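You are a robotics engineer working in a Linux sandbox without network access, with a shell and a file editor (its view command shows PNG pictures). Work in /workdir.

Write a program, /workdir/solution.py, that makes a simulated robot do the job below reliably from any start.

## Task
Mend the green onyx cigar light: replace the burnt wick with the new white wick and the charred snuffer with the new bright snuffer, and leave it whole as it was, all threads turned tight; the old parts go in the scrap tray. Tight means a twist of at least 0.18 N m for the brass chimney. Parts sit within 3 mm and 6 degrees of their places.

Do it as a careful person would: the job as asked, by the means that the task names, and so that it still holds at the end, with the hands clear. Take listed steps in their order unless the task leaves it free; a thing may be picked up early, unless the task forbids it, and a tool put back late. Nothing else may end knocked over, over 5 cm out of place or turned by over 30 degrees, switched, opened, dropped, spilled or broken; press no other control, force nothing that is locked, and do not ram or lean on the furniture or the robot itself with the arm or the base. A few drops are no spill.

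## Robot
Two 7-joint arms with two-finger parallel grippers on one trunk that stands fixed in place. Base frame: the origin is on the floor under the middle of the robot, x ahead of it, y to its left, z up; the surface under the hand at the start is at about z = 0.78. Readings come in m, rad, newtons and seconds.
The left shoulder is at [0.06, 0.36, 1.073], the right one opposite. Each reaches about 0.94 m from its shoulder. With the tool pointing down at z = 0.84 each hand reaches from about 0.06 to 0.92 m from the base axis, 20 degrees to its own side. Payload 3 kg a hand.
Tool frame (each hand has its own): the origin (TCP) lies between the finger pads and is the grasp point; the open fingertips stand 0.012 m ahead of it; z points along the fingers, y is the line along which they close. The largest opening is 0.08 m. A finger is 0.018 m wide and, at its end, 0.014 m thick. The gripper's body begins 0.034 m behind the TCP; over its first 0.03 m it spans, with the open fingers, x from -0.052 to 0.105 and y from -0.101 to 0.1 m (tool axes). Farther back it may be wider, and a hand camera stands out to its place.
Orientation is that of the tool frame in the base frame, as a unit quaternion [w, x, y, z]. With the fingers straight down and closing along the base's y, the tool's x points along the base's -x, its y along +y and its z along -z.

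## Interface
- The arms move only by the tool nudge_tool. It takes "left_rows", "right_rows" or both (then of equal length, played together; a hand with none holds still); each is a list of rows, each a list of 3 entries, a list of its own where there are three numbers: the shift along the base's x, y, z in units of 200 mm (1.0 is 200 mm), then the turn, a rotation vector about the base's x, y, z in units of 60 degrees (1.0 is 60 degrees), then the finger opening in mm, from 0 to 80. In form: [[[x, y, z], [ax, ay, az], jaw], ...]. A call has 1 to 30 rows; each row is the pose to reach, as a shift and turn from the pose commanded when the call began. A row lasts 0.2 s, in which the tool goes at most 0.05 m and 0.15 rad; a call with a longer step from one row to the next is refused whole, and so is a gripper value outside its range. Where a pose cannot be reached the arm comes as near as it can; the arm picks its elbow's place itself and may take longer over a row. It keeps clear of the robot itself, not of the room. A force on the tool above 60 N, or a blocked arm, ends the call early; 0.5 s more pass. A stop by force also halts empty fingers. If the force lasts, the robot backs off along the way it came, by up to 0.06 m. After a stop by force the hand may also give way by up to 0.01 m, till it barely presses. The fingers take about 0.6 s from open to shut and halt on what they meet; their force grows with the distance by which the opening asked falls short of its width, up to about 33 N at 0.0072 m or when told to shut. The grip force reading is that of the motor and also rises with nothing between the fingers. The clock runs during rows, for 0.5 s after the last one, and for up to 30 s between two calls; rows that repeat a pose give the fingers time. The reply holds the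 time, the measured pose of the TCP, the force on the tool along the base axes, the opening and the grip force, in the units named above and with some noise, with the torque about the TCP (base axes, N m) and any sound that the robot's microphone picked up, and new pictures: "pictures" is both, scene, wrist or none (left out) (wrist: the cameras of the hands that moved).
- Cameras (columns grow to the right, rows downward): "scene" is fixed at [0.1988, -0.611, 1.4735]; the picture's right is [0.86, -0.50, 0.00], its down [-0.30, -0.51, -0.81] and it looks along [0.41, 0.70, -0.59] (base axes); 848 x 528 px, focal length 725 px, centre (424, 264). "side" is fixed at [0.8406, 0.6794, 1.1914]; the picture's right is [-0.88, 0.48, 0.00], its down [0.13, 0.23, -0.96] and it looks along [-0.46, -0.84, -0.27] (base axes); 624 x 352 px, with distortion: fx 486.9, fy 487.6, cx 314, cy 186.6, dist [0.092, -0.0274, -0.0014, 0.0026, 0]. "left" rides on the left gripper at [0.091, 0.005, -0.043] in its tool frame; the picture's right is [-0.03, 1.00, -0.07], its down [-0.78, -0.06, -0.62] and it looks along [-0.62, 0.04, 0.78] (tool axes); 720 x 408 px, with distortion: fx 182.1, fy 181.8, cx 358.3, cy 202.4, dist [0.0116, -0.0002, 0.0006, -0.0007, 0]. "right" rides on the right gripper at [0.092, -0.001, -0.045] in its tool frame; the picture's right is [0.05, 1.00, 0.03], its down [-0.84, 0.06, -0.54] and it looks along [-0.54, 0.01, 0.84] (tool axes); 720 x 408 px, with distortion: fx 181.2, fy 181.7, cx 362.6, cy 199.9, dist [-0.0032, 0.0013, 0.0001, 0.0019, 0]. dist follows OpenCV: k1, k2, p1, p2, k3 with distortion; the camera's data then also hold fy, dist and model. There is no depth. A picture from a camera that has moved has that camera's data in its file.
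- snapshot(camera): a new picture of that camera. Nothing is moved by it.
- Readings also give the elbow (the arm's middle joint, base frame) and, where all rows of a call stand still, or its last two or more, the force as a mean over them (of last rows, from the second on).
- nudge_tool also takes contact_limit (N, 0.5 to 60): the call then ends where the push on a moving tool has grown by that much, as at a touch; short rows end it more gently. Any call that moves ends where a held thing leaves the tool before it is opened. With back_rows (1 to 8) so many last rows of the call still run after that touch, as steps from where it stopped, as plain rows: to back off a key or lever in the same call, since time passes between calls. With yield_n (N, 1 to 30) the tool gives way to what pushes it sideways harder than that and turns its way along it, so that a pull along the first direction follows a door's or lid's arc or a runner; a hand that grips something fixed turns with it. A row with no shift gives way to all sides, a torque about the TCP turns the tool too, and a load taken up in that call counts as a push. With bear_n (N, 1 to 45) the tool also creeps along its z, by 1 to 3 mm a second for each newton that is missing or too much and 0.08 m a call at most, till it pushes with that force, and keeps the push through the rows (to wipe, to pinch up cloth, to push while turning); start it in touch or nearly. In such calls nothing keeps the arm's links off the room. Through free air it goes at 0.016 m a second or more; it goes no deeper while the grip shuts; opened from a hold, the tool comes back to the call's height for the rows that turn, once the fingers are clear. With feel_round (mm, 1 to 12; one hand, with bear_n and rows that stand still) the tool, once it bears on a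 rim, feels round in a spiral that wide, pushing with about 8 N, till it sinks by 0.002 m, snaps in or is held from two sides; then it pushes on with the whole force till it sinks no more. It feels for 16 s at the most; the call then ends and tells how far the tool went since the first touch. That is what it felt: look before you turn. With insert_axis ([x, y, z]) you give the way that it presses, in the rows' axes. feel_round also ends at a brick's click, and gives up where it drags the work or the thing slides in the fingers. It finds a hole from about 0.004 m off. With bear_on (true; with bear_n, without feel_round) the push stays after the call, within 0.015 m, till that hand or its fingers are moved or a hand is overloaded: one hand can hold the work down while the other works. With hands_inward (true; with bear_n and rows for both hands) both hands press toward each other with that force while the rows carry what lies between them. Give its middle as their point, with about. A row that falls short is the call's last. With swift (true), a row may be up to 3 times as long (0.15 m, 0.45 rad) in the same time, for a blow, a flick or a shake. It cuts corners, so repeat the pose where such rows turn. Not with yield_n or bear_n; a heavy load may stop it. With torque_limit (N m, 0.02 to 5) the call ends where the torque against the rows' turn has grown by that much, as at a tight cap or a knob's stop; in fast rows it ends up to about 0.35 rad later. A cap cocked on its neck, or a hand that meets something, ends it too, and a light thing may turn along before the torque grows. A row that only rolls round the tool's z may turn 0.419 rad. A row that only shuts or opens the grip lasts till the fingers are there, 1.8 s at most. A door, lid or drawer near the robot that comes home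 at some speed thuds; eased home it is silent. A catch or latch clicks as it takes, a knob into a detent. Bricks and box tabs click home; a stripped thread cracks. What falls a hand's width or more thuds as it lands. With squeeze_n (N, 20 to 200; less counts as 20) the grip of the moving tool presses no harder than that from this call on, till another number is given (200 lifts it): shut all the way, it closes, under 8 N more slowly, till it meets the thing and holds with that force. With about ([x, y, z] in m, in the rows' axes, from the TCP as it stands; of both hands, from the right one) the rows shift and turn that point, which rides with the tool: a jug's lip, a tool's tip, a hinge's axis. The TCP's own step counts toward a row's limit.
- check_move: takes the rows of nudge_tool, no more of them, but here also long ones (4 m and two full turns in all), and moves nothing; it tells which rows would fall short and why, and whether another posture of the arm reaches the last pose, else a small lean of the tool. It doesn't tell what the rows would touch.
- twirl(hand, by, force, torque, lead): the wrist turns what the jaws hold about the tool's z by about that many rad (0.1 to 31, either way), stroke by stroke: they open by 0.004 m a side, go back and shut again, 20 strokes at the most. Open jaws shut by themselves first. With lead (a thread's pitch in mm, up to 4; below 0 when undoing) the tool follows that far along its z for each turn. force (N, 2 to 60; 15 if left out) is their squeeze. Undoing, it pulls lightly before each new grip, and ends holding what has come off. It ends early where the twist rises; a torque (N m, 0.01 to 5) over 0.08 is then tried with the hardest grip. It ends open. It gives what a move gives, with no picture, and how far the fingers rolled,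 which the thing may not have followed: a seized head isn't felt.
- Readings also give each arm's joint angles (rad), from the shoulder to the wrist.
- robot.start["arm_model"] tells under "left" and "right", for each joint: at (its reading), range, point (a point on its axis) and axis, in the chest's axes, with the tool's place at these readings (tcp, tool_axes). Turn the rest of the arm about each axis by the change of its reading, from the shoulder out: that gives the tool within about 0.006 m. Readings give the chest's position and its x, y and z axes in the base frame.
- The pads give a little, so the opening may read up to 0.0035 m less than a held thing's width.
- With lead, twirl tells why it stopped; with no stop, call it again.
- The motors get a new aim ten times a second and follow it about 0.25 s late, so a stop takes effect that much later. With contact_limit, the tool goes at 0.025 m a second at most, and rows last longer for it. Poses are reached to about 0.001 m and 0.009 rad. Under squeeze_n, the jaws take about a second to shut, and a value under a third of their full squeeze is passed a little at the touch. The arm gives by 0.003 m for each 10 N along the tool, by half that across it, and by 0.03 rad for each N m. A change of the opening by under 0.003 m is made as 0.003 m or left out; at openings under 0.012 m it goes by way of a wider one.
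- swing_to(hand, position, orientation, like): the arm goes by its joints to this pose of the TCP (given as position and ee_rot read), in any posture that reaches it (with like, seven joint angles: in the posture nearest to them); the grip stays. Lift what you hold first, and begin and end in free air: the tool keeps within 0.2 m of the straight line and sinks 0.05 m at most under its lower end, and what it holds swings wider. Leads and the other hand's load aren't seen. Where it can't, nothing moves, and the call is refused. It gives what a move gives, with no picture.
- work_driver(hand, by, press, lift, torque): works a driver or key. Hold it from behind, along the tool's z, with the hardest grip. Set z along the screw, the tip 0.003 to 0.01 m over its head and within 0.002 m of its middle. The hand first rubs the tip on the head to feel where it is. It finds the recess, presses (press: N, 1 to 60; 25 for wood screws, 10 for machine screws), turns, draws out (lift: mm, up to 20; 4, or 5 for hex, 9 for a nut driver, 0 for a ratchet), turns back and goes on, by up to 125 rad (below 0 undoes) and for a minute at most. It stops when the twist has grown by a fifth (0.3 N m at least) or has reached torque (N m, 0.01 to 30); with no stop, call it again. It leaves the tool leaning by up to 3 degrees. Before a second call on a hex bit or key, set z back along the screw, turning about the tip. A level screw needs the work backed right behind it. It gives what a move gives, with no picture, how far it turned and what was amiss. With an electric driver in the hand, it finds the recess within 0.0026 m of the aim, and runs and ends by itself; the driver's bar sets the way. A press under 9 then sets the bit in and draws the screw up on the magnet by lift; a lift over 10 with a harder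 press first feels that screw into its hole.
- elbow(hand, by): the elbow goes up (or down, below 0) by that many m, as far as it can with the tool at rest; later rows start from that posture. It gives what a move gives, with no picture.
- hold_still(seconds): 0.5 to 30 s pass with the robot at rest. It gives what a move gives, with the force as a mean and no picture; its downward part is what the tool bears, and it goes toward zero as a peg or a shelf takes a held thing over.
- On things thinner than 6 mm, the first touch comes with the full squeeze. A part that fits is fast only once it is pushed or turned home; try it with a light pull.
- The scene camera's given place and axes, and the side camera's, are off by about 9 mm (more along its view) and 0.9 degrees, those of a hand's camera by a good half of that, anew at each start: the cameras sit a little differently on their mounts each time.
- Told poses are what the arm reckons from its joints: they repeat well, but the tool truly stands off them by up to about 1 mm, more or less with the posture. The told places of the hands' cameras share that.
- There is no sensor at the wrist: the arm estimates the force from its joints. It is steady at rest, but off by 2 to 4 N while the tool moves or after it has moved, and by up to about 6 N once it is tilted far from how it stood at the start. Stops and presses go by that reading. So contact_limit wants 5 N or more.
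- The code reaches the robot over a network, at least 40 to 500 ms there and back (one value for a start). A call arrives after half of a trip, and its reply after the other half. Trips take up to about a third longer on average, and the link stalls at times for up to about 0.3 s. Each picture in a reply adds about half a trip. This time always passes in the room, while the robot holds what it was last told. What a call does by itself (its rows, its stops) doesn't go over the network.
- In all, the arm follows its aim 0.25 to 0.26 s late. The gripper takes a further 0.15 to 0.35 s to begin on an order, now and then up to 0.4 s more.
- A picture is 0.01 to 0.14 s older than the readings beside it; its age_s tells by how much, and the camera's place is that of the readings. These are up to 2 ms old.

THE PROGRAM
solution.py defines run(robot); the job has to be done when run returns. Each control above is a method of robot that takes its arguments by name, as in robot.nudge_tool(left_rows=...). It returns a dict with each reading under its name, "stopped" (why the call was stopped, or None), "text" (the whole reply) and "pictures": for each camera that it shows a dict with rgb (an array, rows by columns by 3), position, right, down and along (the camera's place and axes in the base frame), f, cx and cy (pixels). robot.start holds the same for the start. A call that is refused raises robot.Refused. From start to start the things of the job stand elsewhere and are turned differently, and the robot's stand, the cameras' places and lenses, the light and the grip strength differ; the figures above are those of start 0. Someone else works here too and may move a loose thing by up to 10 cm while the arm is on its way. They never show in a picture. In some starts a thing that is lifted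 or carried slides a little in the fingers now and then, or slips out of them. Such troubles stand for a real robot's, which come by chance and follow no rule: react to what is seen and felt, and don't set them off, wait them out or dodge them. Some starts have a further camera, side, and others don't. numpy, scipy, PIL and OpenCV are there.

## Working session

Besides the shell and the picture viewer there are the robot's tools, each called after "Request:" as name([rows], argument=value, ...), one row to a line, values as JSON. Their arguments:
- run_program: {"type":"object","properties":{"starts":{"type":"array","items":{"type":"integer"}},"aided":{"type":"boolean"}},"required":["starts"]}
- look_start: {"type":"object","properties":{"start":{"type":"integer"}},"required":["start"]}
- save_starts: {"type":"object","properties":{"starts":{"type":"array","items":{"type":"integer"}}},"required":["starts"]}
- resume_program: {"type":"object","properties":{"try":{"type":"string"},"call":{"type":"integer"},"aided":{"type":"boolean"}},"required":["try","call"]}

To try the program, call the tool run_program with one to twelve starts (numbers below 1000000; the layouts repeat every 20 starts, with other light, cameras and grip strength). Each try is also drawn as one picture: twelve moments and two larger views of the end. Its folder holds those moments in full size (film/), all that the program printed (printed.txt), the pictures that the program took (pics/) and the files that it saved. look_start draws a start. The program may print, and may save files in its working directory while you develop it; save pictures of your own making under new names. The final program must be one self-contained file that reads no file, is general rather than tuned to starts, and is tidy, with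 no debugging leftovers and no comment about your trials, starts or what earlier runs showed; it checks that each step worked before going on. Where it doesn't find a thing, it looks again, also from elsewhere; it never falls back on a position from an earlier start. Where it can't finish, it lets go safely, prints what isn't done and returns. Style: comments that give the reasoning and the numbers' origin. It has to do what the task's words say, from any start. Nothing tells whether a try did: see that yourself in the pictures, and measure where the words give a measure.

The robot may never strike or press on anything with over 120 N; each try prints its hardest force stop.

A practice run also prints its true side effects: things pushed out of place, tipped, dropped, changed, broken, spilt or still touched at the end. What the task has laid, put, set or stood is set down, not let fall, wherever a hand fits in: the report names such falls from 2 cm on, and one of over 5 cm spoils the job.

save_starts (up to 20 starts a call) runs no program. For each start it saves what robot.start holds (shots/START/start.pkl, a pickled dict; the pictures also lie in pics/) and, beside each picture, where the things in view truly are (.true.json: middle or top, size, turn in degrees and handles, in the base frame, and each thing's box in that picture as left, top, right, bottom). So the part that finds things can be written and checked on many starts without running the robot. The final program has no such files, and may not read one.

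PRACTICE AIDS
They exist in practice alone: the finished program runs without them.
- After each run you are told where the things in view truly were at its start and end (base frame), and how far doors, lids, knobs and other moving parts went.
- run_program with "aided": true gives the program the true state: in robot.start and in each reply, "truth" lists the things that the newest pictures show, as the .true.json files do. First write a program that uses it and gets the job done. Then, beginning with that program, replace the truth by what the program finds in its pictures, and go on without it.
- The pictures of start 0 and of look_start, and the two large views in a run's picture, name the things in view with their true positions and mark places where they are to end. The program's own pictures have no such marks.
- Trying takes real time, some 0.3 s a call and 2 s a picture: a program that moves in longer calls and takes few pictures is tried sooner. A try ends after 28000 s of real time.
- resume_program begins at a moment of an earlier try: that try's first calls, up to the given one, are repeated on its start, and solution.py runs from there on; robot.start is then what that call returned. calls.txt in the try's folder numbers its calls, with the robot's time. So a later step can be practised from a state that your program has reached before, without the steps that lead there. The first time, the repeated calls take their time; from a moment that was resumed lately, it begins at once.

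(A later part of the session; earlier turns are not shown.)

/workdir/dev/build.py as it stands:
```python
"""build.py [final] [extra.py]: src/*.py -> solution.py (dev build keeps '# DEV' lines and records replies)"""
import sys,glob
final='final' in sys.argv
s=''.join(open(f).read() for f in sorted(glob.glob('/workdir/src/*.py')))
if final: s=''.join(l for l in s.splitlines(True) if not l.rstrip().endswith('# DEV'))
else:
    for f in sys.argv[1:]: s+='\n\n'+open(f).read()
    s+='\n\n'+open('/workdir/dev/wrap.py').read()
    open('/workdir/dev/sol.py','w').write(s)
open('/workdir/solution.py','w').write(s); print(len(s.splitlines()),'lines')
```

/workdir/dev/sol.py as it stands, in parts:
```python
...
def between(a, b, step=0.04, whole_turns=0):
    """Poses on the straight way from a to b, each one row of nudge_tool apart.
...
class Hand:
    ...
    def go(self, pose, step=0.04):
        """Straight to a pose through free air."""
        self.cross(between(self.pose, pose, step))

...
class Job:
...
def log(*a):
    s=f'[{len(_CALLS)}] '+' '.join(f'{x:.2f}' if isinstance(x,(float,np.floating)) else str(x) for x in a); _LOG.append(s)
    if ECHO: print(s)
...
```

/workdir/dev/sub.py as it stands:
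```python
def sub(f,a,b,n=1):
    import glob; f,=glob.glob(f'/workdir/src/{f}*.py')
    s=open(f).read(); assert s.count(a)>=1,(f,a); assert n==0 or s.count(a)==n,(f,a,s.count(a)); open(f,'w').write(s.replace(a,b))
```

```bash
cd /workdir && cat > /tmp/e.py <<'E'
from sub import sub
sub('35','(0, 57, 90, 117), tone, 2)','(0, 57, 90, 117), tone, 1.5)')
E
dev/py /tmp/e.py; cat > dev/x_drag.py <<'E'
# dev only: drags the board by the seated wick, first in a feel_round, then unknown to the program
_D={'n':0}; _insert=Job.insert; _move=Hand.move; _withdraw=Job.withdraw
def _insert2(self,hand,part):
    if part is self.bench.new_wick:
        _D['n']+=1; part.proud=-6 if _D['n']==1 else 0; _D['late']=_D['n']==2
    try: return _insert(self,hand,part)
    finally:
        if part is self.bench.new_wick: part.proud=0; _D['late']=False
def _move2(self,path,**o):
    if 'feel_round' in o and _D['n']==1:
        log('GREMLIN drag'); return _move(self,between(self.pose,self.pose+np.array([0,.012,0]),.002))
    return _move(self,path,**o)
def _withdraw2(self,hand,top):
    if _D.get('late'): _D['late']=False; log('GREMLIN late drag'); hand.go(hand.pose+np.array([-.012,-.008,0]),.002)
    return _withdraw(self,hand,top)
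Job.insert=_insert2; Hand.move=_move2; Job.withdraw=_withdraw2
E
python3 dev/build.py; python3 dev/build.py dev/x_drag.py
```

```text
2243 lines
2261 lines
```

Request:
run_program(starts=[85], aided=true)

```text
start 85: the program ran to its end; ended at 794 s after 358 calls; force stops 0; side effects: none; picture: runs/058_start85/film.png
truly, at the start (base frame, m): white wick middle [0.6, -0.07, 0.739], turned 17.0 degrees; brass chimney middle [0.665, -0.041, 0.809], turned -85.0 degrees; bright snuffer middle [0.651, -0.21, 0.748], turned 111.0 degrees; charred snuffer middle [0.665, -0.041, 0.838], turned -85.0 degrees; scrap top [0.614, 0.08, 0.736], turned 60.0 degrees; cotton swab middle [0.722, -0.35, 0.791], turned 141.0 degrees; green job board middle [0.619, -0.045, 0.743], turned -85.0 degrees; cotton swab middle [0.715, -0.38, 0.791], turned 141.0 degrees; onyx cigar light body middle [0.665, -0.041, 0.772], turned -85.0 degrees; cotton swab middle [0.75, -0.337, 0.791], turned 141.0 degrees; small screwdriver middle [0.762, -0.311, 0.778], turned -19.0 degrees; wooden tool block middle [0.736, -0.343, 0.738], turned -39.0 degrees; scrap tray middle [0.614, 0.08, 0.74], turned 60.0 degrees; toothbrush middle [0.827, -0.252, 0.729], turned 1.0 degrees
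truly, at the end (base frame, m): white wick middle [0.654, -0.042, 0.793], turned -163.0 degrees; brass chimney middle [0.654, -0.042, 0.809], turned 117.0 degrees; bright snuffer middle [0.654, -0.042, 0.838], turned 129.0 degrees; burnt wick middle [0.628, 0.07, 0.742], turned 153.0 degrees; charred snuffer middle [0.585, 0.094, 0.752], turned 0.0 degrees; scrap top [0.607, 0.082, 0.736], turned 59.0 degrees
truly, parts that move: swab tin lid turns from 0 (shut) to 102 (open) degrees: -0 at the start, -0 to -0 on the way, -0 at the end
Trouble with the white wick: the white wick did not go in.
Trouble with the white wick: the lighter is not where it was.
```

```bash
cd /workdir && python3 dev/build.py final; python3 dev/lint.py; cp solution.py dev/final_v4.py; d=$(ls runs | tail -1); dev/lg $d 130 110 | grep "GREMLIN\|TROUBLE\|\] lighter\|\] seat\|locate\|\] board" | head -22
```

```text
2168 lines
unused []
undefined ['new_trouble', 'refusal']
edges {'eye'}
blank runs [] False []
[138] locate white wick [0.05 0.79 0.79] 0.89 0.00 E[-0.18 0.5 -0.82] tilt 90/90
[149] GREMLIN drag
[151] TROUBLE the white wick did not go in
[162] locate white wick [0.05 0.75 0.75] 0.85 0.00 E[-0.74 0.72 -0.66] tilt 89/90
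[166] lighter 2 0.68 [-0.2 -2.46 0. ] E[-0.81 0.85 -1.25]
[170] locate white wick [0.06 0.67 0.75] 0.85 0.00 E[-0.87 0.49 -0.49] tilt 90/90
[181] GREMLIN late drag
[188] lighter 2 0.12 [1.47 0.4 0. ] E[11.66 9.26 -1.25]
[188] TROUBLE the lighter is not where it was
[202] board 0.86 0.97 E[-1.85 0.5 -2.14]
[202] lighter 6 0.60 [-0.69 -0.7 0.99] E[-1.07 1.09 -0.99]
[206] lighter 8 0.66 [0.02 -0.02 -0.02] E[-1.05 1.07 -1.01]
[210] lighter 2 0.48 [0.35 0.28 0. ] E[-0.71 1.35 -1.01]
[210] seat white wick [0.37 0.05 0.1 0.06 0.03] [-0.47 -0.44 -0.55] 0.57 E[-1.14 0.93 -1.7 ] tilt 1/0
[214] lighter 2 0.65 [0.09 0.02 0. ] E[-0.61 1.36 -1.01]
[214] seat white wick [0.39 0.06 0.09 0.09 0.02] [-0.69 -0.71 -0.52] 0.30 E[-1.3 0.67 -1.68] tilt 0/0
[218] locate collar [0.85 0.4 ] 0.95 0.00 E[-0.81 1.78 -0.73] tilt 0/0
[234] lighter 2 0.36 [-0.48 0.12 0. ] E[-1.09 1.48 -1.01]
[234] seat collar [0.68 0.68 0.35 0.35 0.25] [0.5 0.07 -0.19] 0.22 E[-1.59 1.56 -0.89] tilt 0/0
[240] locate chimney [0.89 0.46] 0.99 0.00 E[-0.74 0.92 -0.68] tilt 0/0
[255] lighter 1 0.62 [1.32 -0.84 0. ] E[0.23 0.64 -1.01]
[295] lighter 2 0.38 [-0.75 0.58 0. ] E[-1.52 1.21 -1.01]
```

```bash
cd /workdir && cmp solution.py dev/final_v4.py && echo final_v4; grep -n "DEV\|log(\"\|truth\|open(" solution.py | head
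```

```text
final_v4
926:def neck_is_open(lighter, views):
1714:        if (not neck_is_open(bench.lighter, views) if part is bench.new_wick
```

Request:
run_program(starts=[90,91,92,93,94,95,96,97,98,99])

```text
start 90: the program ran to its end; ended at 576 s after 274 calls; force stops 0; side effects: none; picture: runs/059_start90/film.png
truly, at the start (base frame, m): white wick middle [0.672, -0.331, 0.707], turned -160.0 degrees; brass chimney middle [0.66, -0.15, 0.772], turned -98.0 degrees; bright snuffer middle [0.538, -0.187, 0.716], turned 83.0 degrees; charred snuffer middle [0.66, -0.15, 0.799], turned -98.0 degrees; scrap top [0.644, -0.026, 0.704], turned 86.0 degrees; cotton swab middle [0.791, -0.477, 0.764], turned 137.0 degrees; cotton swab middle [0.782, -0.509, 0.764], turned 137.0 degrees; cotton swab middle [0.821, -0.466, 0.764], turned 137.0 degrees; small screwdriver middle [0.836, -0.44, 0.75], turned -23.0 degrees; scrap tray middle [0.644, -0.026, 0.708], turned 86.0 degrees; wooden tool block middle [0.806, -0.472, 0.709], turned -43.0 degrees; green job board middle [0.618, -0.143, 0.711], turned -98.0 degrees; onyx cigar light body middle [0.66, -0.15, 0.738], turned -98.0 degrees; toothbrush middle [0.833, -0.331, 0.699], turned 17.0 degrees
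truly, at the end (base frame, m): white wick middle [0.661, -0.15, 0.757], turned 26.0 degrees; brass chimney middle [0.66, -0.15, 0.772], turned 114.0 degrees; bright snuffer middle [0.66, -0.15, 0.799], turned -91.0 degrees; burnt wick middle [0.664, -0.026, 0.71], turned -97.0 degrees; charred snuffer middle [0.623, -0.024, 0.719], turned -109.0 degrees; scrap top [0.644, -0.026, 0.704], turned 86.0 degrees
truly, parts that move: swab tin lid turns from 0 (shut) to 102 (open) degrees: -0 at the start, -0 to -0 on the way, -0 at the end

start 91: the program ran to its end; ended at 640 s after 299 calls; force stops 0; side effects: none; picture: runs/059_start91/film.png
truly, at the start (base frame, m): white wick middle [0.624, -0.22, 0.831], turned 123.0 degrees; brass chimney middle [0.531, -0.028, 0.899], turned -86.0 degrees; bright snuffer middle [0.586, -0.168, 0.83], turned -20.0 degrees; charred snuffer middle [0.531, -0.028, 0.932], turned -86.0 degrees; scrap top [0.482, 0.095, 0.816], turned 105.0 degrees; cotton swab middle [0.611, -0.401, 0.88], turned 102.0 degrees; cotton swab middle [0.639, -0.378, 0.88], turned 102.0 degrees; cotton swab middle [0.674, -0.388, 0.88], turned 102.0 degrees; small screwdriver middle [0.703, -0.373, 0.865], turned -58.0 degrees; yellow polishing cloth middle [0.718, 0.088, 0.801], its own corners [[0.609, 0.182, 0.801], [0.622, -0.015, 0.801], [0.82, -0.004, 0.801], [0.807, 0.193, 0.801]], 100% lying open; wooden tool block middle [0.656, -0.383, 0.82], turned -78.0 degrees; scrap tray middle [0.482, 0.095, 0.822], turned 105.0 degrees; onyx cigar light body middle [0.531, -0.028, 0.857], turned -86.0 degrees; toothbrush middle [0.725, -0.257, 0.809], turned 10.0 degrees; green job board middle [0.479, -0.032, 0.825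], turned -86.0 degrees
truly, at the end (base frame, m): white wick middle [0.531, -0.028, 0.88], turned -99.0 degrees; brass chimney middle [0.531, -0.028, 0.899], turned -30.0 degrees; bright snuffer middle [0.531, -0.028, 0.931], turned -51.0 degrees; burnt wick middle [0.507, 0.096, 0.824], turned -124.0 degrees; charred snuffer middle [0.455, 0.087, 0.834], turned -105.0 degrees; scrap top [0.482, 0.095, 0.816], turned 105.0 degrees; cotton swab middle [0.611, -0.401, 0.88], turned 102.0 degrees; cotton swab middle [0.639, -0.378, 0.88], turned 102.0 degrees; cotton swab middle [0.674, -0.388, 0.88], turned 102.0 degrees; small screwdriver middle [0.703, -0.373, 0.865], turned -58.0 degrees; wooden tool block middle [0.656, -0.383, 0.82], turned -78.0 degrees
truly, parts that move: swab tin lid turns from 0 (shut) to 102 (open) degrees: -0 at the start, -0 to -0 on the way, -0 at the end
Trouble with the bright snuffer: the part left the fingers.

start 92: the program ran to its end; ended at 629 s after 297 calls; force stops 0; side effects: none; picture: runs/059_start92/film.png
truly, at the start (base frame, m): white wick middle [0.517, -0.222, 0.81], turned -162.0 degrees; brass chimney middle [0.664, -0.053, 0.886], turned -97.0 degrees; bright snuffer middle [0.558, -0.297, 0.802], turned 109.0 degrees; charred snuffer middle [0.664, -0.053, 0.917], turned -97.0 degrees; scrap top [0.657, 0.066, 0.806], turned 104.0 degrees; scrap tray middle [0.657, 0.066, 0.811], turned 104.0 degrees; onyx cigar light body middle [0.664, -0.053, 0.845], turned -97.0 degrees; green job board middle [0.614, -0.047, 0.814], turned -97.0 degrees; cotton swab middle [0.69, -0.44, 0.869], turned 88.0 degrees; cotton swab middle [0.722, -0.426, 0.869], turned 88.0 degrees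; cotton swab middle [0.753, -0.443, 0.869], turned 88.0 degrees; yellow polishing cloth middle [0.854, 0.042, 0.791], its own corners [[0.762, 0.15, 0.791], [0.746, -0.044, 0.791], [0.941, -0.062, 0.792], [0.957, 0.132, 0.791]], 100% lying open; small screwdriver middle [0.784, -0.436, 0.855], turned -72.0 degrees; wooden tool block middle [0.737, -0.434, 0.81], turned -92.0 degrees
truly, at the end (base frame, m): white wick middle [0.663, -0.053, 0.868], turned 33.0 degrees; brass chimney middle [0.663, -0.053, 0.886], turned 36.0 degrees; bright snuffer middle [0.663, -0.053, 0.917], turned -38.0 degrees; burnt wick middle [0.674, 0.065, 0.813], turned -167.0 degrees; charred snuffer middle [0.633, 0.059, 0.824], turned -91.0 degrees; scrap top [0.657, 0.066, 0.806], turned 104.0 degrees; cotton swab middle [0.69, -0.44, 0.869], turned 88.0 degrees
truly, parts that move: swab tin lid turns from 0 (shut) to 102 (open) degrees: -0 at the start, -0 to -0 on the way, -0 at the end

start 93: the program ran to its end; ended at 572 s after 275 calls; force stops 0; side effects: none; picture: runs/059_start93/film.png
truly, at the start (base frame, m): white wick middle [0.477, -0.248, 0.72], turned -91.0 degrees; brass chimney middle [0.604, -0.189, 0.786], turned -93.0 degrees; bright snuffer middle [0.521, -0.228, 0.729], turned -17.0 degrees; charred snuffer middle [0.604, -0.189, 0.814], turned -93.0 degrees; scrap top [0.596, -0.087, 0.717], turned 77.0 degrees; cotton swab middle [0.668, -0.499, 0.78], turned 126.0 degrees; cotton swab middle [0.653, -0.529, 0.78], turned 126.0 degrees; cotton swab middle [0.702, -0.493, 0.78], turned 126.0 degrees; scrap tray middle [0.596, -0.087, 0.721], turned 77.0 degrees; small screwdriver middle [0.722, -0.469, 0.765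], turned -34.0 degrees; onyx cigar light body middle [0.604, -0.189, 0.751], turned -93.0 degrees; green job board middle [0.561, -0.187, 0.724], turned -93.0 degrees; wooden tool block middle [0.685, -0.496, 0.722], turned -54.0 degrees; toothbrush middle [0.737, -0.402, 0.71], turned 15.0 degrees; yellow polishing cloth middle [0.781, -0.092, 0.704], its own corners [[0.702, 0.005, 0.704], [0.683, -0.166, 0.704], [0.855, -0.186, 0.704], [0.874, -0.015, 0.704]], 100% lying open
truly, at the end (base frame, m): white wick middle [0.604, -0.189, 0.771], turned 38.0 degrees; brass chimney middle [0.604, -0.189, 0.786], turned -1.0 degrees; bright snuffer middle [0.604, -0.189, 0.814], turned 3.0 degrees; burnt wick middle [0.614, -0.094, 0.723], turned -53.0 degrees; charred snuffer middle [0.575, -0.082, 0.732], turned -69.0 degrees; scrap top [0.596, -0.087, 0.717], turned 77.0 degrees
truly, parts that move: swab tin lid turns from 0 (shut) to 102 (open) degrees: -0 at the start, -0 to -0 on the way, -0 at the end

start 94: the program ran to its end; ended at 605 s after 286 calls; force stops 0; side effects: none; picture: runs/059_start94/film.png
truly, at the start (base frame, m): white wick middle [0.646, -0.005, 0.75], turned -97.0 degrees; brass chimney middle [0.663, 0.121, 0.819], turned -87.0 degrees; bright snuffer middle [0.565, -0.056, 0.759], turned -124.0 degrees; charred snuffer middle [0.663, 0.121, 0.848], turned -87.0 degrees; scrap top [0.643, 0.225, 0.747], turned -81.0 degrees; cotton swab middle [0.754, -0.178, 0.811], turned 79.0 degrees; cotton swab middle [0.788, -0.169, 0.811], turned 79.0 degrees; cotton swab middle [0.816, -0.19, 0.811], turned 79.0 degrees; green job board middle [0.617, 0.119, 0.754], turned -87.0 degrees; onyx cigar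 light body middle [0.663, 0.121, 0.782], turned -87.0 degrees; scrap tray middle [0.643, 0.225, 0.751], turned -81.0 degrees; wooden tool block middle [0.802, -0.179, 0.752], turned -101.0 degrees; small screwdriver middle [0.848, -0.188, 0.796], turned -81.0 degrees; toothbrush middle [0.842, -0.048, 0.741], turned 16.0 degrees
truly, at the end (base frame, m): white wick middle [0.663, 0.121, 0.803], turned 60.0 degrees; brass chimney middle [0.663, 0.121, 0.819], turned -51.0 degrees; bright snuffer middle [0.663, 0.121, 0.848], turned -134.0 degrees; burnt wick middle [0.663, 0.235, 0.753], turned 160.0 degrees; charred snuffer middle [0.619, 0.223, 0.763], turned -140.0 degrees; scrap top [0.643, 0.225, 0.747], turned -81.0 degrees
truly, parts that move: swab tin lid turns from 0 (shut) to 102 (open) degrees: -0 at the start, -0 to -0 on the way, -0 at the end

start 95: the program ran to its end; ended at 639 s after 276 calls; force stops 0; side effects: none; picture: runs/059_start95/film.png
truly, at the start (base frame, m): white wick middle [0.612, -0.256, 0.802], turned -25.0 degrees; brass chimney middle [0.565, -0.079, 0.876], turned -85.0 degrees; bright snuffer middle [0.545, -0.213, 0.811], turned -126.0 degrees; charred snuffer middle [0.565, -0.079, 0.907], turned -85.0 degrees; scrap top [0.531, 0.046, 0.798], turned -68.0 degrees; cotton swab middle [0.673, -0.422, 0.862], turned 85.0 degrees; scrap tray middle [0.531, 0.046, 0.803], turned -68.0 degrees; cotton swab middle [0.705, -0.409, 0.862], turned 85.0 degrees; cotton swab middle [0.735, -0.428, 0.862], turned 85.0 degrees; onyx cigar light body middle [0.565, -0.079, 0.836], turned -85.0 degrees; small screwdriver middle [0.768, -0.423, 0.847], turned -75.0 degrees; green job board middle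 [0.516, -0.084, 0.806], turned -85.0 degrees; yellow polishing cloth middle [0.742, 0.055, 0.783], its own corners [[0.637, 0.15, 0.783], [0.646, -0.045, 0.783], [0.841, -0.037, 0.784], [0.833, 0.157, 0.783]], 100% lying open; wooden tool block middle [0.72, -0.418, 0.802], turned -95.0 degrees; toothbrush middle [0.751, -0.307, 0.791], turned 4.0 degrees
truly, at the end (base frame, m): white wick middle [0.565, -0.079, 0.858], turned -164.0 degrees; brass chimney middle [0.565, -0.079, 0.876], turned 23.0 degrees; bright snuffer middle [0.565, -0.079, 0.906], turned -120.0 degrees; burnt wick middle [0.557, 0.05, 0.805], turned -119.0 degrees; charred snuffer middle [0.51, 0.037, 0.815], turned -68.0 degrees; scrap top [0.532, 0.046, 0.798], turned -68.0 degrees; cotton swab middle [0.673, -0.422, 0.862], turned 85.0 degrees; cotton swab middle [0.705, -0.409, 0.862], turned 85.0 degrees
truly, parts that move: swab tin lid turns from 0 (shut) to 102 (open) degrees: -0 at the start, -0 to -0 on the way, -0 at the end

start 96: the program ran to its end; ended at 614 s after 285 calls; force stops 0; side effects: none; picture: runs/059_start96/film.png
truly, at the start (base frame, m): white wick middle [0.598, -0.155, 0.764], turned -34.0 degrees; brass chimney middle [0.607, -0.084, 0.838], turned -90.0 degrees; bright snuffer middle [0.543, -0.325, 0.757], turned 27.0 degrees; charred snuffer middle [0.607, -0.084, 0.869], turned -90.0 degrees; scrap top [0.586, 0.063, 0.761], turned -98.0 degrees; scrap tray middle [0.586, 0.063, 0.766], turned -98.0 degrees; onyx cigar light body middle [0.607, -0.084, 0.799], turned -90.0 degrees; green job board middle [0.558, -0.084, 0.768], turned -90.0 degrees; cotton swab middle [0.627, -0.408, 0.818], turned 105.0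 degrees; cotton swab middle [0.652, -0.386, 0.818], turned 105.0 degrees; cotton swab middle [0.683, -0.392, 0.818], turned 105.0 degrees; yellow polishing cloth middle [0.79, 0.015, 0.746], its own corners [[0.701, 0.113, 0.746], [0.691, -0.07, 0.746], [0.874, -0.08, 0.746], [0.884, 0.102, 0.746]], 100% lying open; small screwdriver middle [0.71, -0.378, 0.805], turned -55.0 degrees; wooden tool block middle [0.668, -0.389, 0.763], turned -75.0 degrees
truly, at the end (base frame, m): white wick middle [0.607, -0.085, 0.821], turned -169.0 degrees; brass chimney middle [0.607, -0.085, 0.838], turned 81.0 degrees; bright snuffer middle [0.607, -0.085, 0.869], turned 168.0 degrees; burnt wick middle [0.562, 0.069, 0.768], turned 132.0 degrees; charred snuffer middle [0.611, 0.059, 0.778], turned -98.0 degrees; scrap top [0.587, 0.062, 0.761], turned -98.0 degrees; cotton swab middle [0.627, -0.408, 0.818], turned 105.0 degrees; cotton swab middle [0.652, -0.386, 0.818], turned 105.0 degrees
truly, parts that move: swab tin lid turns from 0 (shut) to 102 (open) degrees: -0 at the start, -0 to -0 on the way, -0 at the end

start 97: the program ran to its end; ended at 681 s after 310 calls; force stops 0; side effects: none; picture: runs/059_start97/film.png
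truly, at the start (base frame, m): white wick middle [0.405, -0.17, 0.745], turned -10.0 degrees; brass chimney middle [0.528, -0.102, 0.813], turned -95.0 degrees; bright snuffer middle [0.616, -0.049, 0.743], turned 70.0 degrees; charred snuffer middle [0.528, -0.102, 0.841], turned -95.0 degrees; scrap top [0.523, 0.025, 0.742], turned -7.0 degrees; cotton swab middle [0.612, -0.4, 0.807], turned 119.0 degrees; cotton swab middle [0.592, -0.43, 0.807], turned 119.0 degrees; cotton swab middle [0.648, -0.398, 0.807], turned 119.0 degrees; small screwdriver middle [0.671, -0.376, 0.793], turned -41.0 degrees; wooden tool block middle [0.63, -0.399, 0.747], turned -61.0 degrees; toothbrush middle [0.713, -0.297, 0.736], turned 10.0 degrees; onyx cigar light body middle [0.528, -0.102, 0.777], turned -95.0 degrees; green job board middle [0.483, -0.098, 0.749], turned -95.0 degrees; scrap tray middle [0.523, 0.025, 0.746], turned -7.0 degrees; yellow polishing cloth middle [0.719, 0.008, 0.728], its own corners [[0.626, 0.101, 0.729], [0.625, -0.079, 0.728], [0.806, -0.081, 0.729], [0.808, 0.099, 0.728]], 100% lying open; filling cradle middle [0.841, -0.224, 0.741], turned -48.0 degrees
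truly, at the end (base frame, m): white wick middle [0.527, -0.099, 0.797], turned 12.0 degrees; brass chimney middle [0.527, -0.099, 0.813], turned -58.0 degrees; bright snuffer middle [0.527, -0.099, 0.841], turned 60.0 degrees; burnt wick middle [0.523, 0.004, 0.748], turned 43.0 degrees; charred snuffer middle [0.526, 0.05, 0.757], turned -97.0 degrees; scrap top [0.524, 0.028, 0.742], turned -7.0 degrees; cotton swab middle [0.592, -0.43, 0.807], turned 119.0 degrees; cotton swab middle [0.612, -0.4, 0.807], turned 119.0 degrees; cotton swab middle [0.648, -0.398, 0.807], turned 119.0 degrees
truly, parts that move: swab tin lid turns from 0 (shut) to 102 (open) degrees: -0 at the start, -0 to -0 on the way, -0 at the end
Trouble with the chimney: the part left the fingers.

start 98: the program ran to its end; ended at 544 s after 260 calls; force stops 0; side effects: none; picture: runs/059_start98/film.png
truly, at the start (base frame, m): white wick middle [0.361, -0.171, 0.749], turned 126.0 degrees; brass chimney middle [0.518, -0.077, 0.802], turned -97.0 degrees; bright snuffer middle [0.534, -0.2, 0.737], turned -20.0 degrees; charred snuffer middle [0.518, -0.077, 0.833], turned -97.0 degrees; scrap top [0.493, 0.081, 0.724], turned 81.0 degrees; cotton swab middle [0.579, -0.408, 0.784], turned 108.0 degrees; cotton swab middle [0.603, -0.384, 0.784], turned 108.0 degrees; cotton swab middle [0.636, -0.389, 0.784], turned 108.0 degrees; yellow polishing cloth middle [0.698, 0.019, 0.709], its own corners [[0.613, 0.117, 0.709], [0.6, -0.06, 0.709], [0.778, -0.074, 0.709], [0.791, 0.103, 0.709]], 100% lying open; scrap tray middle [0.493, 0.081, 0.729], turned 81.0 degrees; small screwdriver middle [0.662, -0.372, 0.77], turned -52.0 degrees; swab tin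 lid middle [0.866, 0.009, 0.728], turned to -0.0 degrees (shut 0.0, open 102.0); wooden tool block middle [0.619, -0.386, 0.727], turned -72.0 degrees; swab tin middle [0.866, 0.009, 0.716], turned -78.0 degrees; onyx cigar light body middle [0.518, -0.077, 0.762], turned -97.0 degrees; felt polishing block middle [0.737, -0.129, 0.72], turned -53.0 degrees
truly, at the end (base frame, m): white wick middle [0.518, -0.078, 0.785], turned 120.0 degrees; brass chimney middle [0.518, -0.077, 0.802], turned 14.0 degrees; bright snuffer middle [0.518, -0.077, 0.833], turned -13.0 degrees; burnt wick middle [0.468, 0.088, 0.731], turned 34.0 degrees; charred snuffer middle [0.519, 0.077, 0.741], turned -99.0 degrees; scrap top [0.493, 0.081, 0.724], turned 81.0 degrees; cotton swab middle [0.579, -0.408, 0.784], turned 108.0 degrees; cotton swab middle [0.603, -0.384, 0.784], turned 108.0 degrees; cotton swab middle [0.636, -0.389, 0.784], turned 108.0 degrees
truly, parts that move: swab tin lid turns from 0 (shut) to 102 (open) degrees: -0 at the start, -0 to -0 on the way, -0 at the end

start 99: the program ran to its end; ended at 528 s after 241 calls; force stops 0; side effects: none; picture: runs/059_start99/film.png
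truly, at the start (base frame, m): white wick middle [0.438, -0.05, 0.838], turned -105.0 degrees; brass chimney middle [0.615, 0.067, 0.903], turned -87.0 degrees; bright snuffer middle [0.49, 0.031, 0.838], turned 27.0 degrees; charred snuffer middle [0.615, 0.067, 0.934], turned -87.0 degrees; scrap top [0.561, 0.204, 0.824], turned 112.0 degrees; cotton swab middle [0.754, -0.31, 0.896], turned 112.0 degrees; cotton swab middle [0.78, -0.28, 0.896], turned 112.0 degrees; toothbrush middle [0.763, -0.192, 0.817], turned 29.0 degrees; cotton swab middle [0.818, -0.283, 0.896], turned 112.0 degrees; onyx cigar light body middle [0.615, 0.067, 0.863], turned -87.0 degrees; green job board middle [0.566, 0.064, 0.832], turned -87.0 degrees; small screwdriver middle [0.847, -0.262, 0.88], turned -48.0 degrees; wooden tool block middle [0.799, -0.282, 0.83], turned -68.0 degrees; scrap tray middle [0.561, 0.204, 0.829], turned 112.0 degrees
truly, at the end (base frame, m): white wick middle [0.614, 0.067, 0.886], turned -134.0 degrees; brass chimney middle [0.615, 0.066, 0.903], turned 179.0 degrees; bright snuffer middle [0.615, 0.066, 0.934], turned 14.0 degrees; burnt wick middle [0.583, 0.218, 0.831], turned 62.0 degrees; charred snuffer middle [0.538, 0.194, 0.842], turned -83.0 degrees; scrap top [0.561, 0.204, 0.824], turned 112.0 degrees; scrap tray middle [0.561, 0.204, 0.829], turned 112.0 degrees
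truly, parts that move: swab tin lid turns from 0 (shut) to 102 (open) degrees: -0 at the start, -0 to -0 on the way, -0 at the end
```

```bash
cd /workdir && cmp solution.py dev/final_v4.py && echo same && wc -l solution.py && ls runs | tail -15 && python3 -c "
from PIL import Image
import glob
for f in sorted(glob.glob('runs/059_start*/film.png')):
    print(f, Image.open(f).size)
"
```

```text
same
2168 solution.py
054_start89
055_start85
056_start85
057_start85
058_start85
059_start90
059_start91
059_start92
059_start93
059_start94
059_start95
059_start96
059_start97
059_start98
059_start99
runs/059_start90/film.png (1280, 1000)
runs/059_start91/film.png (1280, 1000)
runs/059_start92/film.png (1280, 1000)
runs/059_start93/film.png (1280, 1000)
runs/059_start94/film.png (1280, 1000)
runs/059_start95/film.png (1280, 1000)
runs/059_start96/film.png (1280, 1000)
runs/059_start97/film.png (1280, 1000)
runs/059_start98/film.png (1280, 1000)
runs/059_start99/film.png (1280, 1000)
```

```bash
cd /workdir && python3 dev/lint.py; grep -n -i -E "truth|open\(|pickle|imwrite|\.save\(|debug|start [0-9]|trial" solution.py | head -20; for d in runs/059_start*; do echo "== $d"; tail -n 4 $d/printed.txt; done
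```

```text
unused []
undefined ['new_trouble', 'refusal']
edges {'eye'}
blank runs [] False []
926:def neck_is_open(lighter, views):
1714:        if (not neck_is_open(bench.lighter, views) if part is bench.new_wick
== runs/059_start90
== runs/059_start91
Trouble with the bright snuffer: the part left the fingers.
== runs/059_start92
== runs/059_start93
== runs/059_start94
== runs/059_start95
== runs/059_start96
== runs/059_start97
Trouble with the chimney: the part left the fingers.
== runs/059_start98
== runs/059_start99
```

View /workdir/runs/059_start97/film.png

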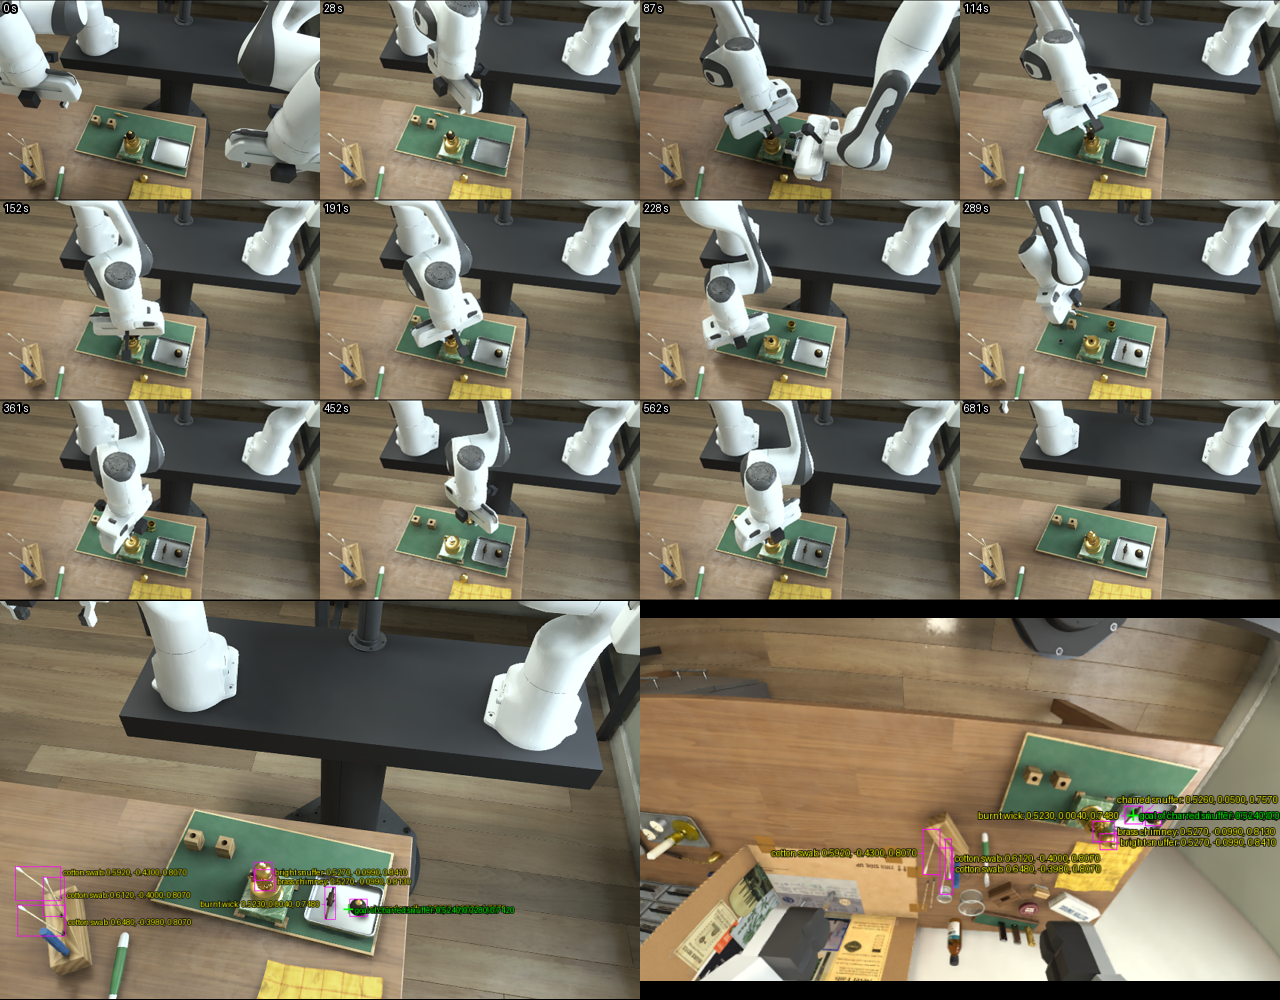

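```bash
cd /workdir && grep -n -E "new_trouble|refusal" solution.py
```

```text
1034:        except self.robot.Refused as refusal:
1035:            raise Refusal(f"{control} was refused: {refusal}") from refusal
2123:            except Trouble as new_trouble:
2124:                trouble = new_trouble
```

```bash
cd /workdir && ls runs/059_start90/film | tail -5 && python3 -c "
from PIL import Image, ImageDraw
import glob
W,H=512,320
sheet=Image.new('RGB',(W*4,H*3))
for i,d in enumerate(sorted(glob.glob('runs/059_start*'))):
    im=Image.open(d+'/film.png').convert('RGB').crop((0,600,640,1000)).resize((W,H),Image.LANCZOS)
    ImageDraw.Draw(im).text((5,5),d[-7:],fill=(255,0,0))
    sheet.paste(im,((i%4)*W,(i//4)*H))
sheet.save('v/a.jpg',quality=92)
"
```

```text
07_273s.png
08_325s.png
09_404s.png
10_471s.png
11_576s.png
```

View /workdir/v/a.jpg

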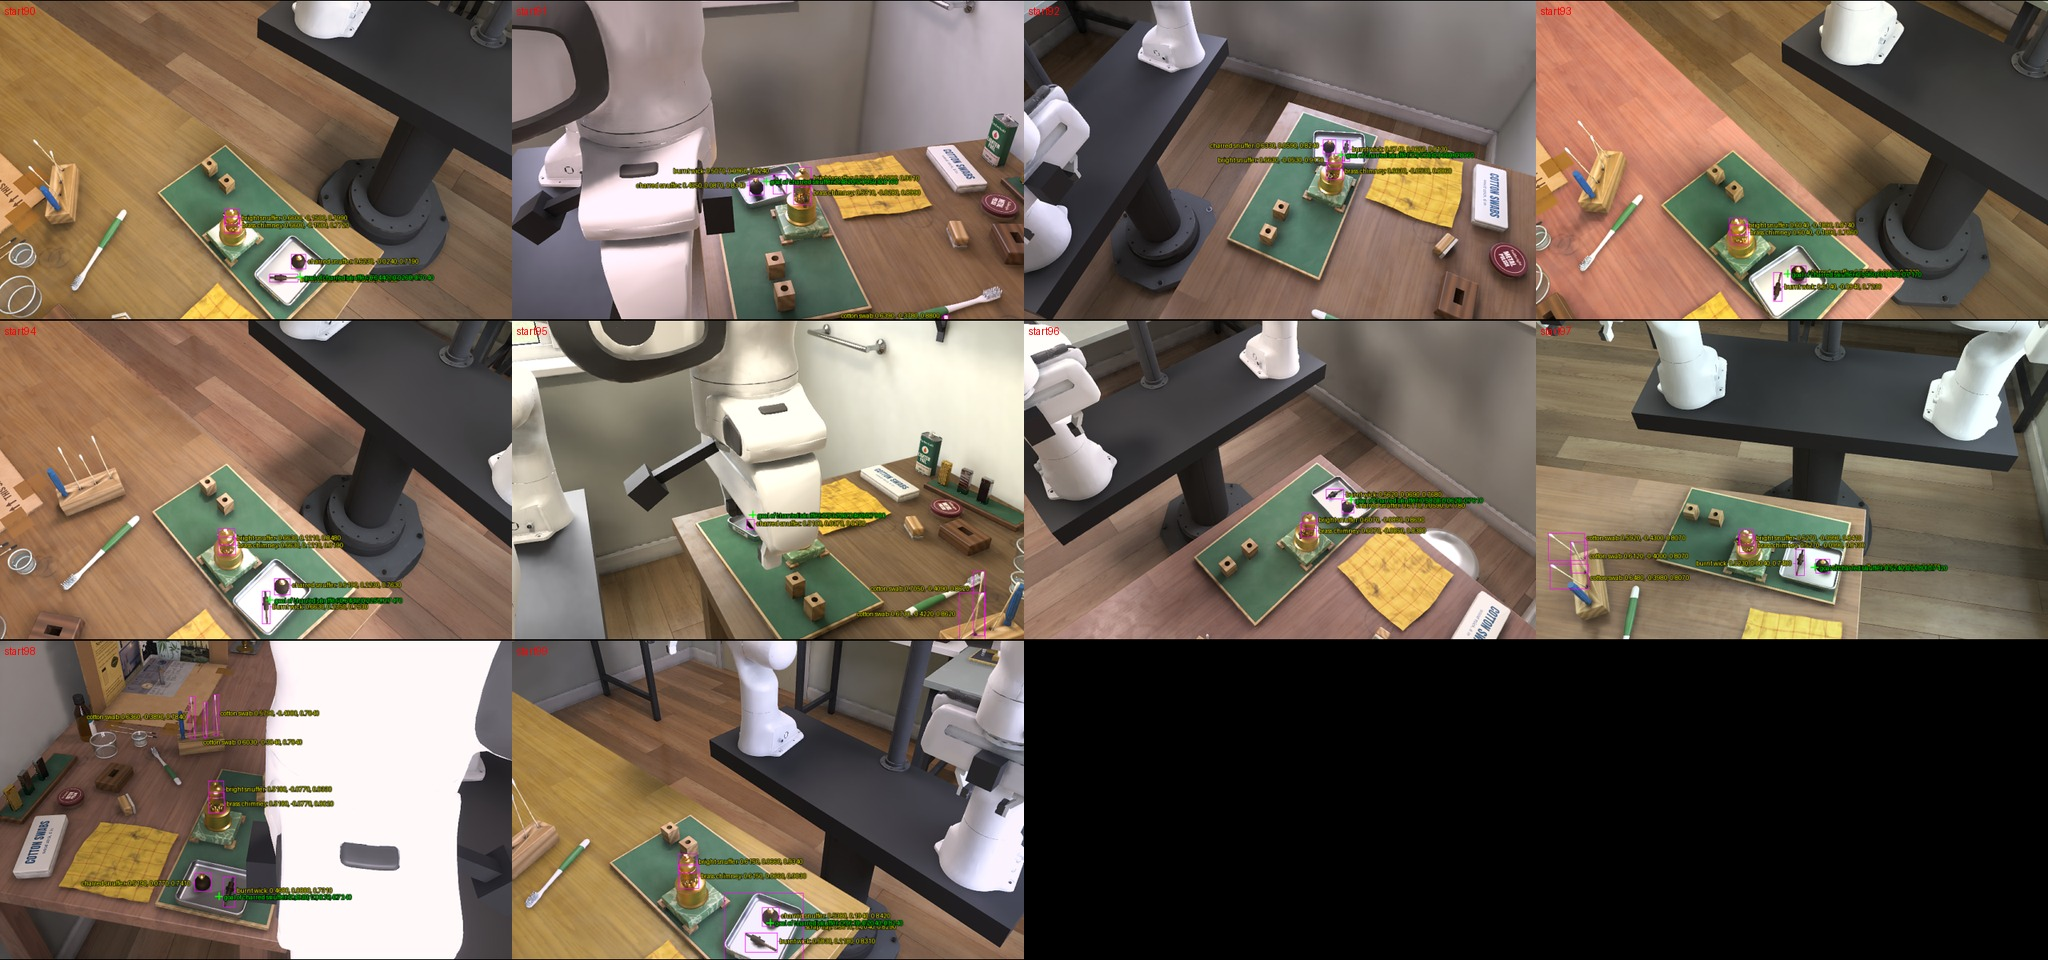

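```bash
cd /workdir && ls runs/059_start95/pics | grep png | tail -4 && python3 -c "
from PIL import Image
import glob
a=Image.open('runs/059_start95/film.png').convert('RGB').crop((640,600,1280,1000)).resize((1280,800),Image.LANCZOS)
fs=sorted(glob.glob('runs/059_start95/pics/*.png'))[-2:]
sheet=Image.new('RGB',(1440,1210))
sheet.paste(a,(0,0))
for i,f in enumerate(fs):
    sheet.paste(Image.open(f).convert('RGB'),(i*720,802))
sheet.save('v/b.jpg',quality=92)
"
```

```text
311_right.png
313_right.png
315_right.png
316_right.png
```

View /workdir/v/b.jpg

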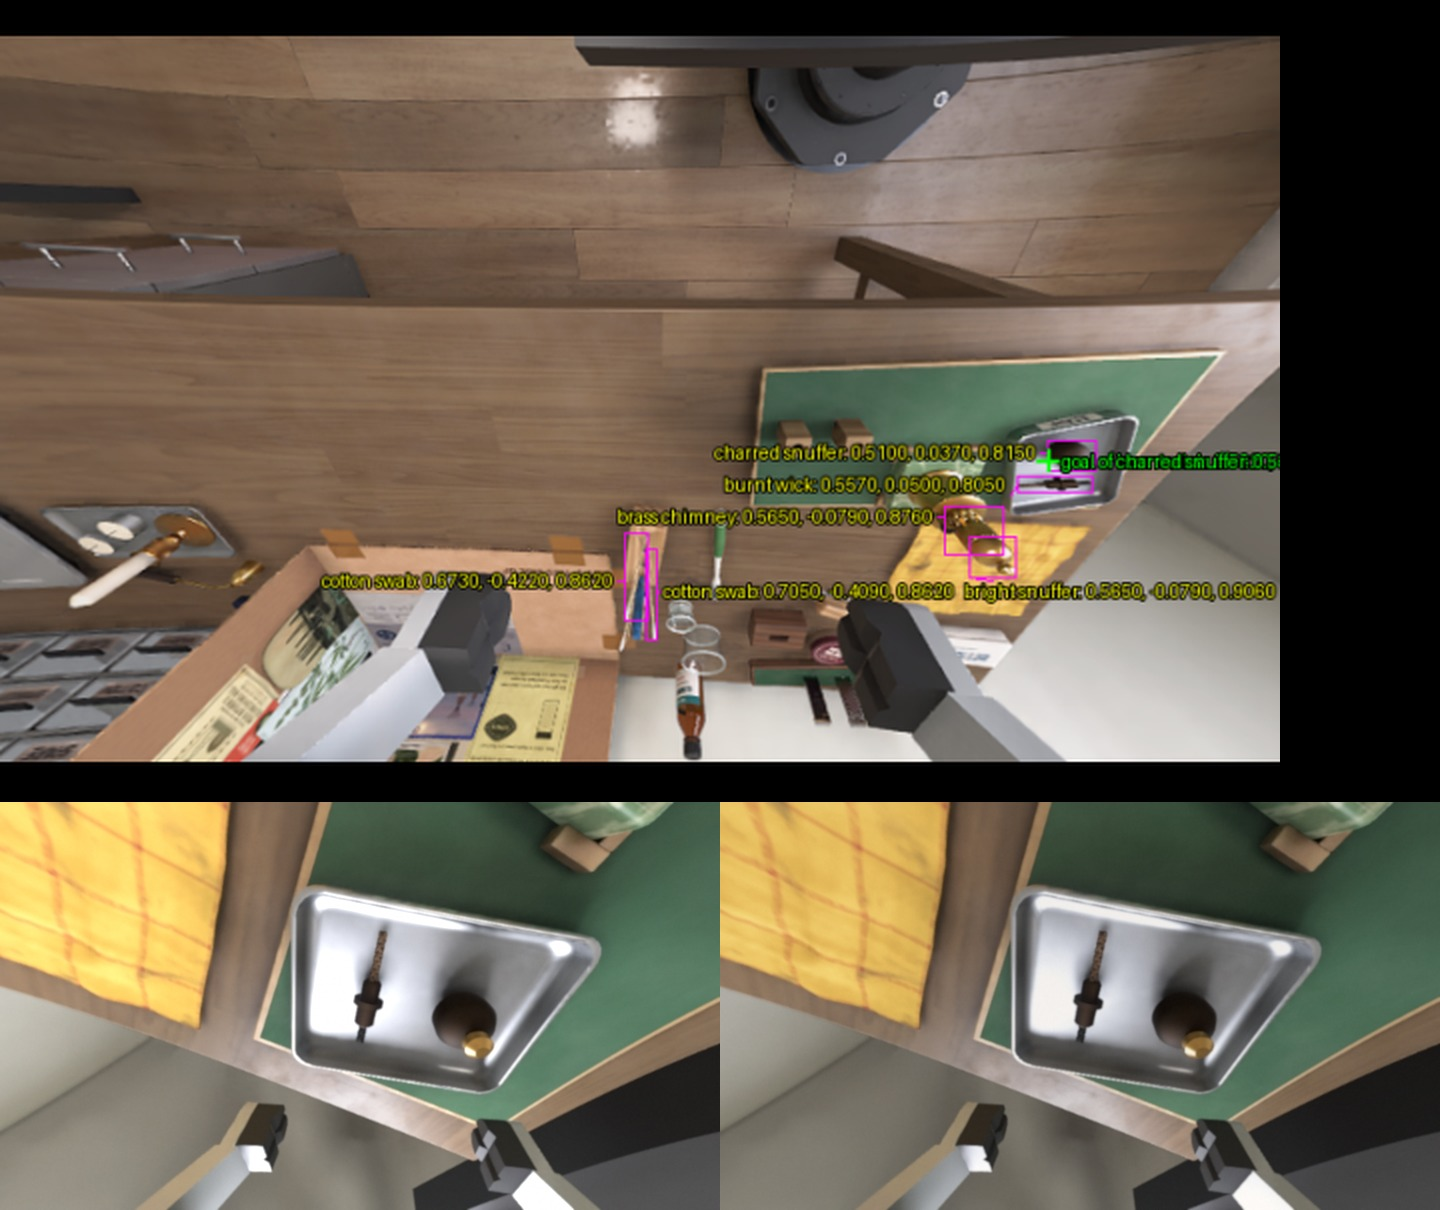

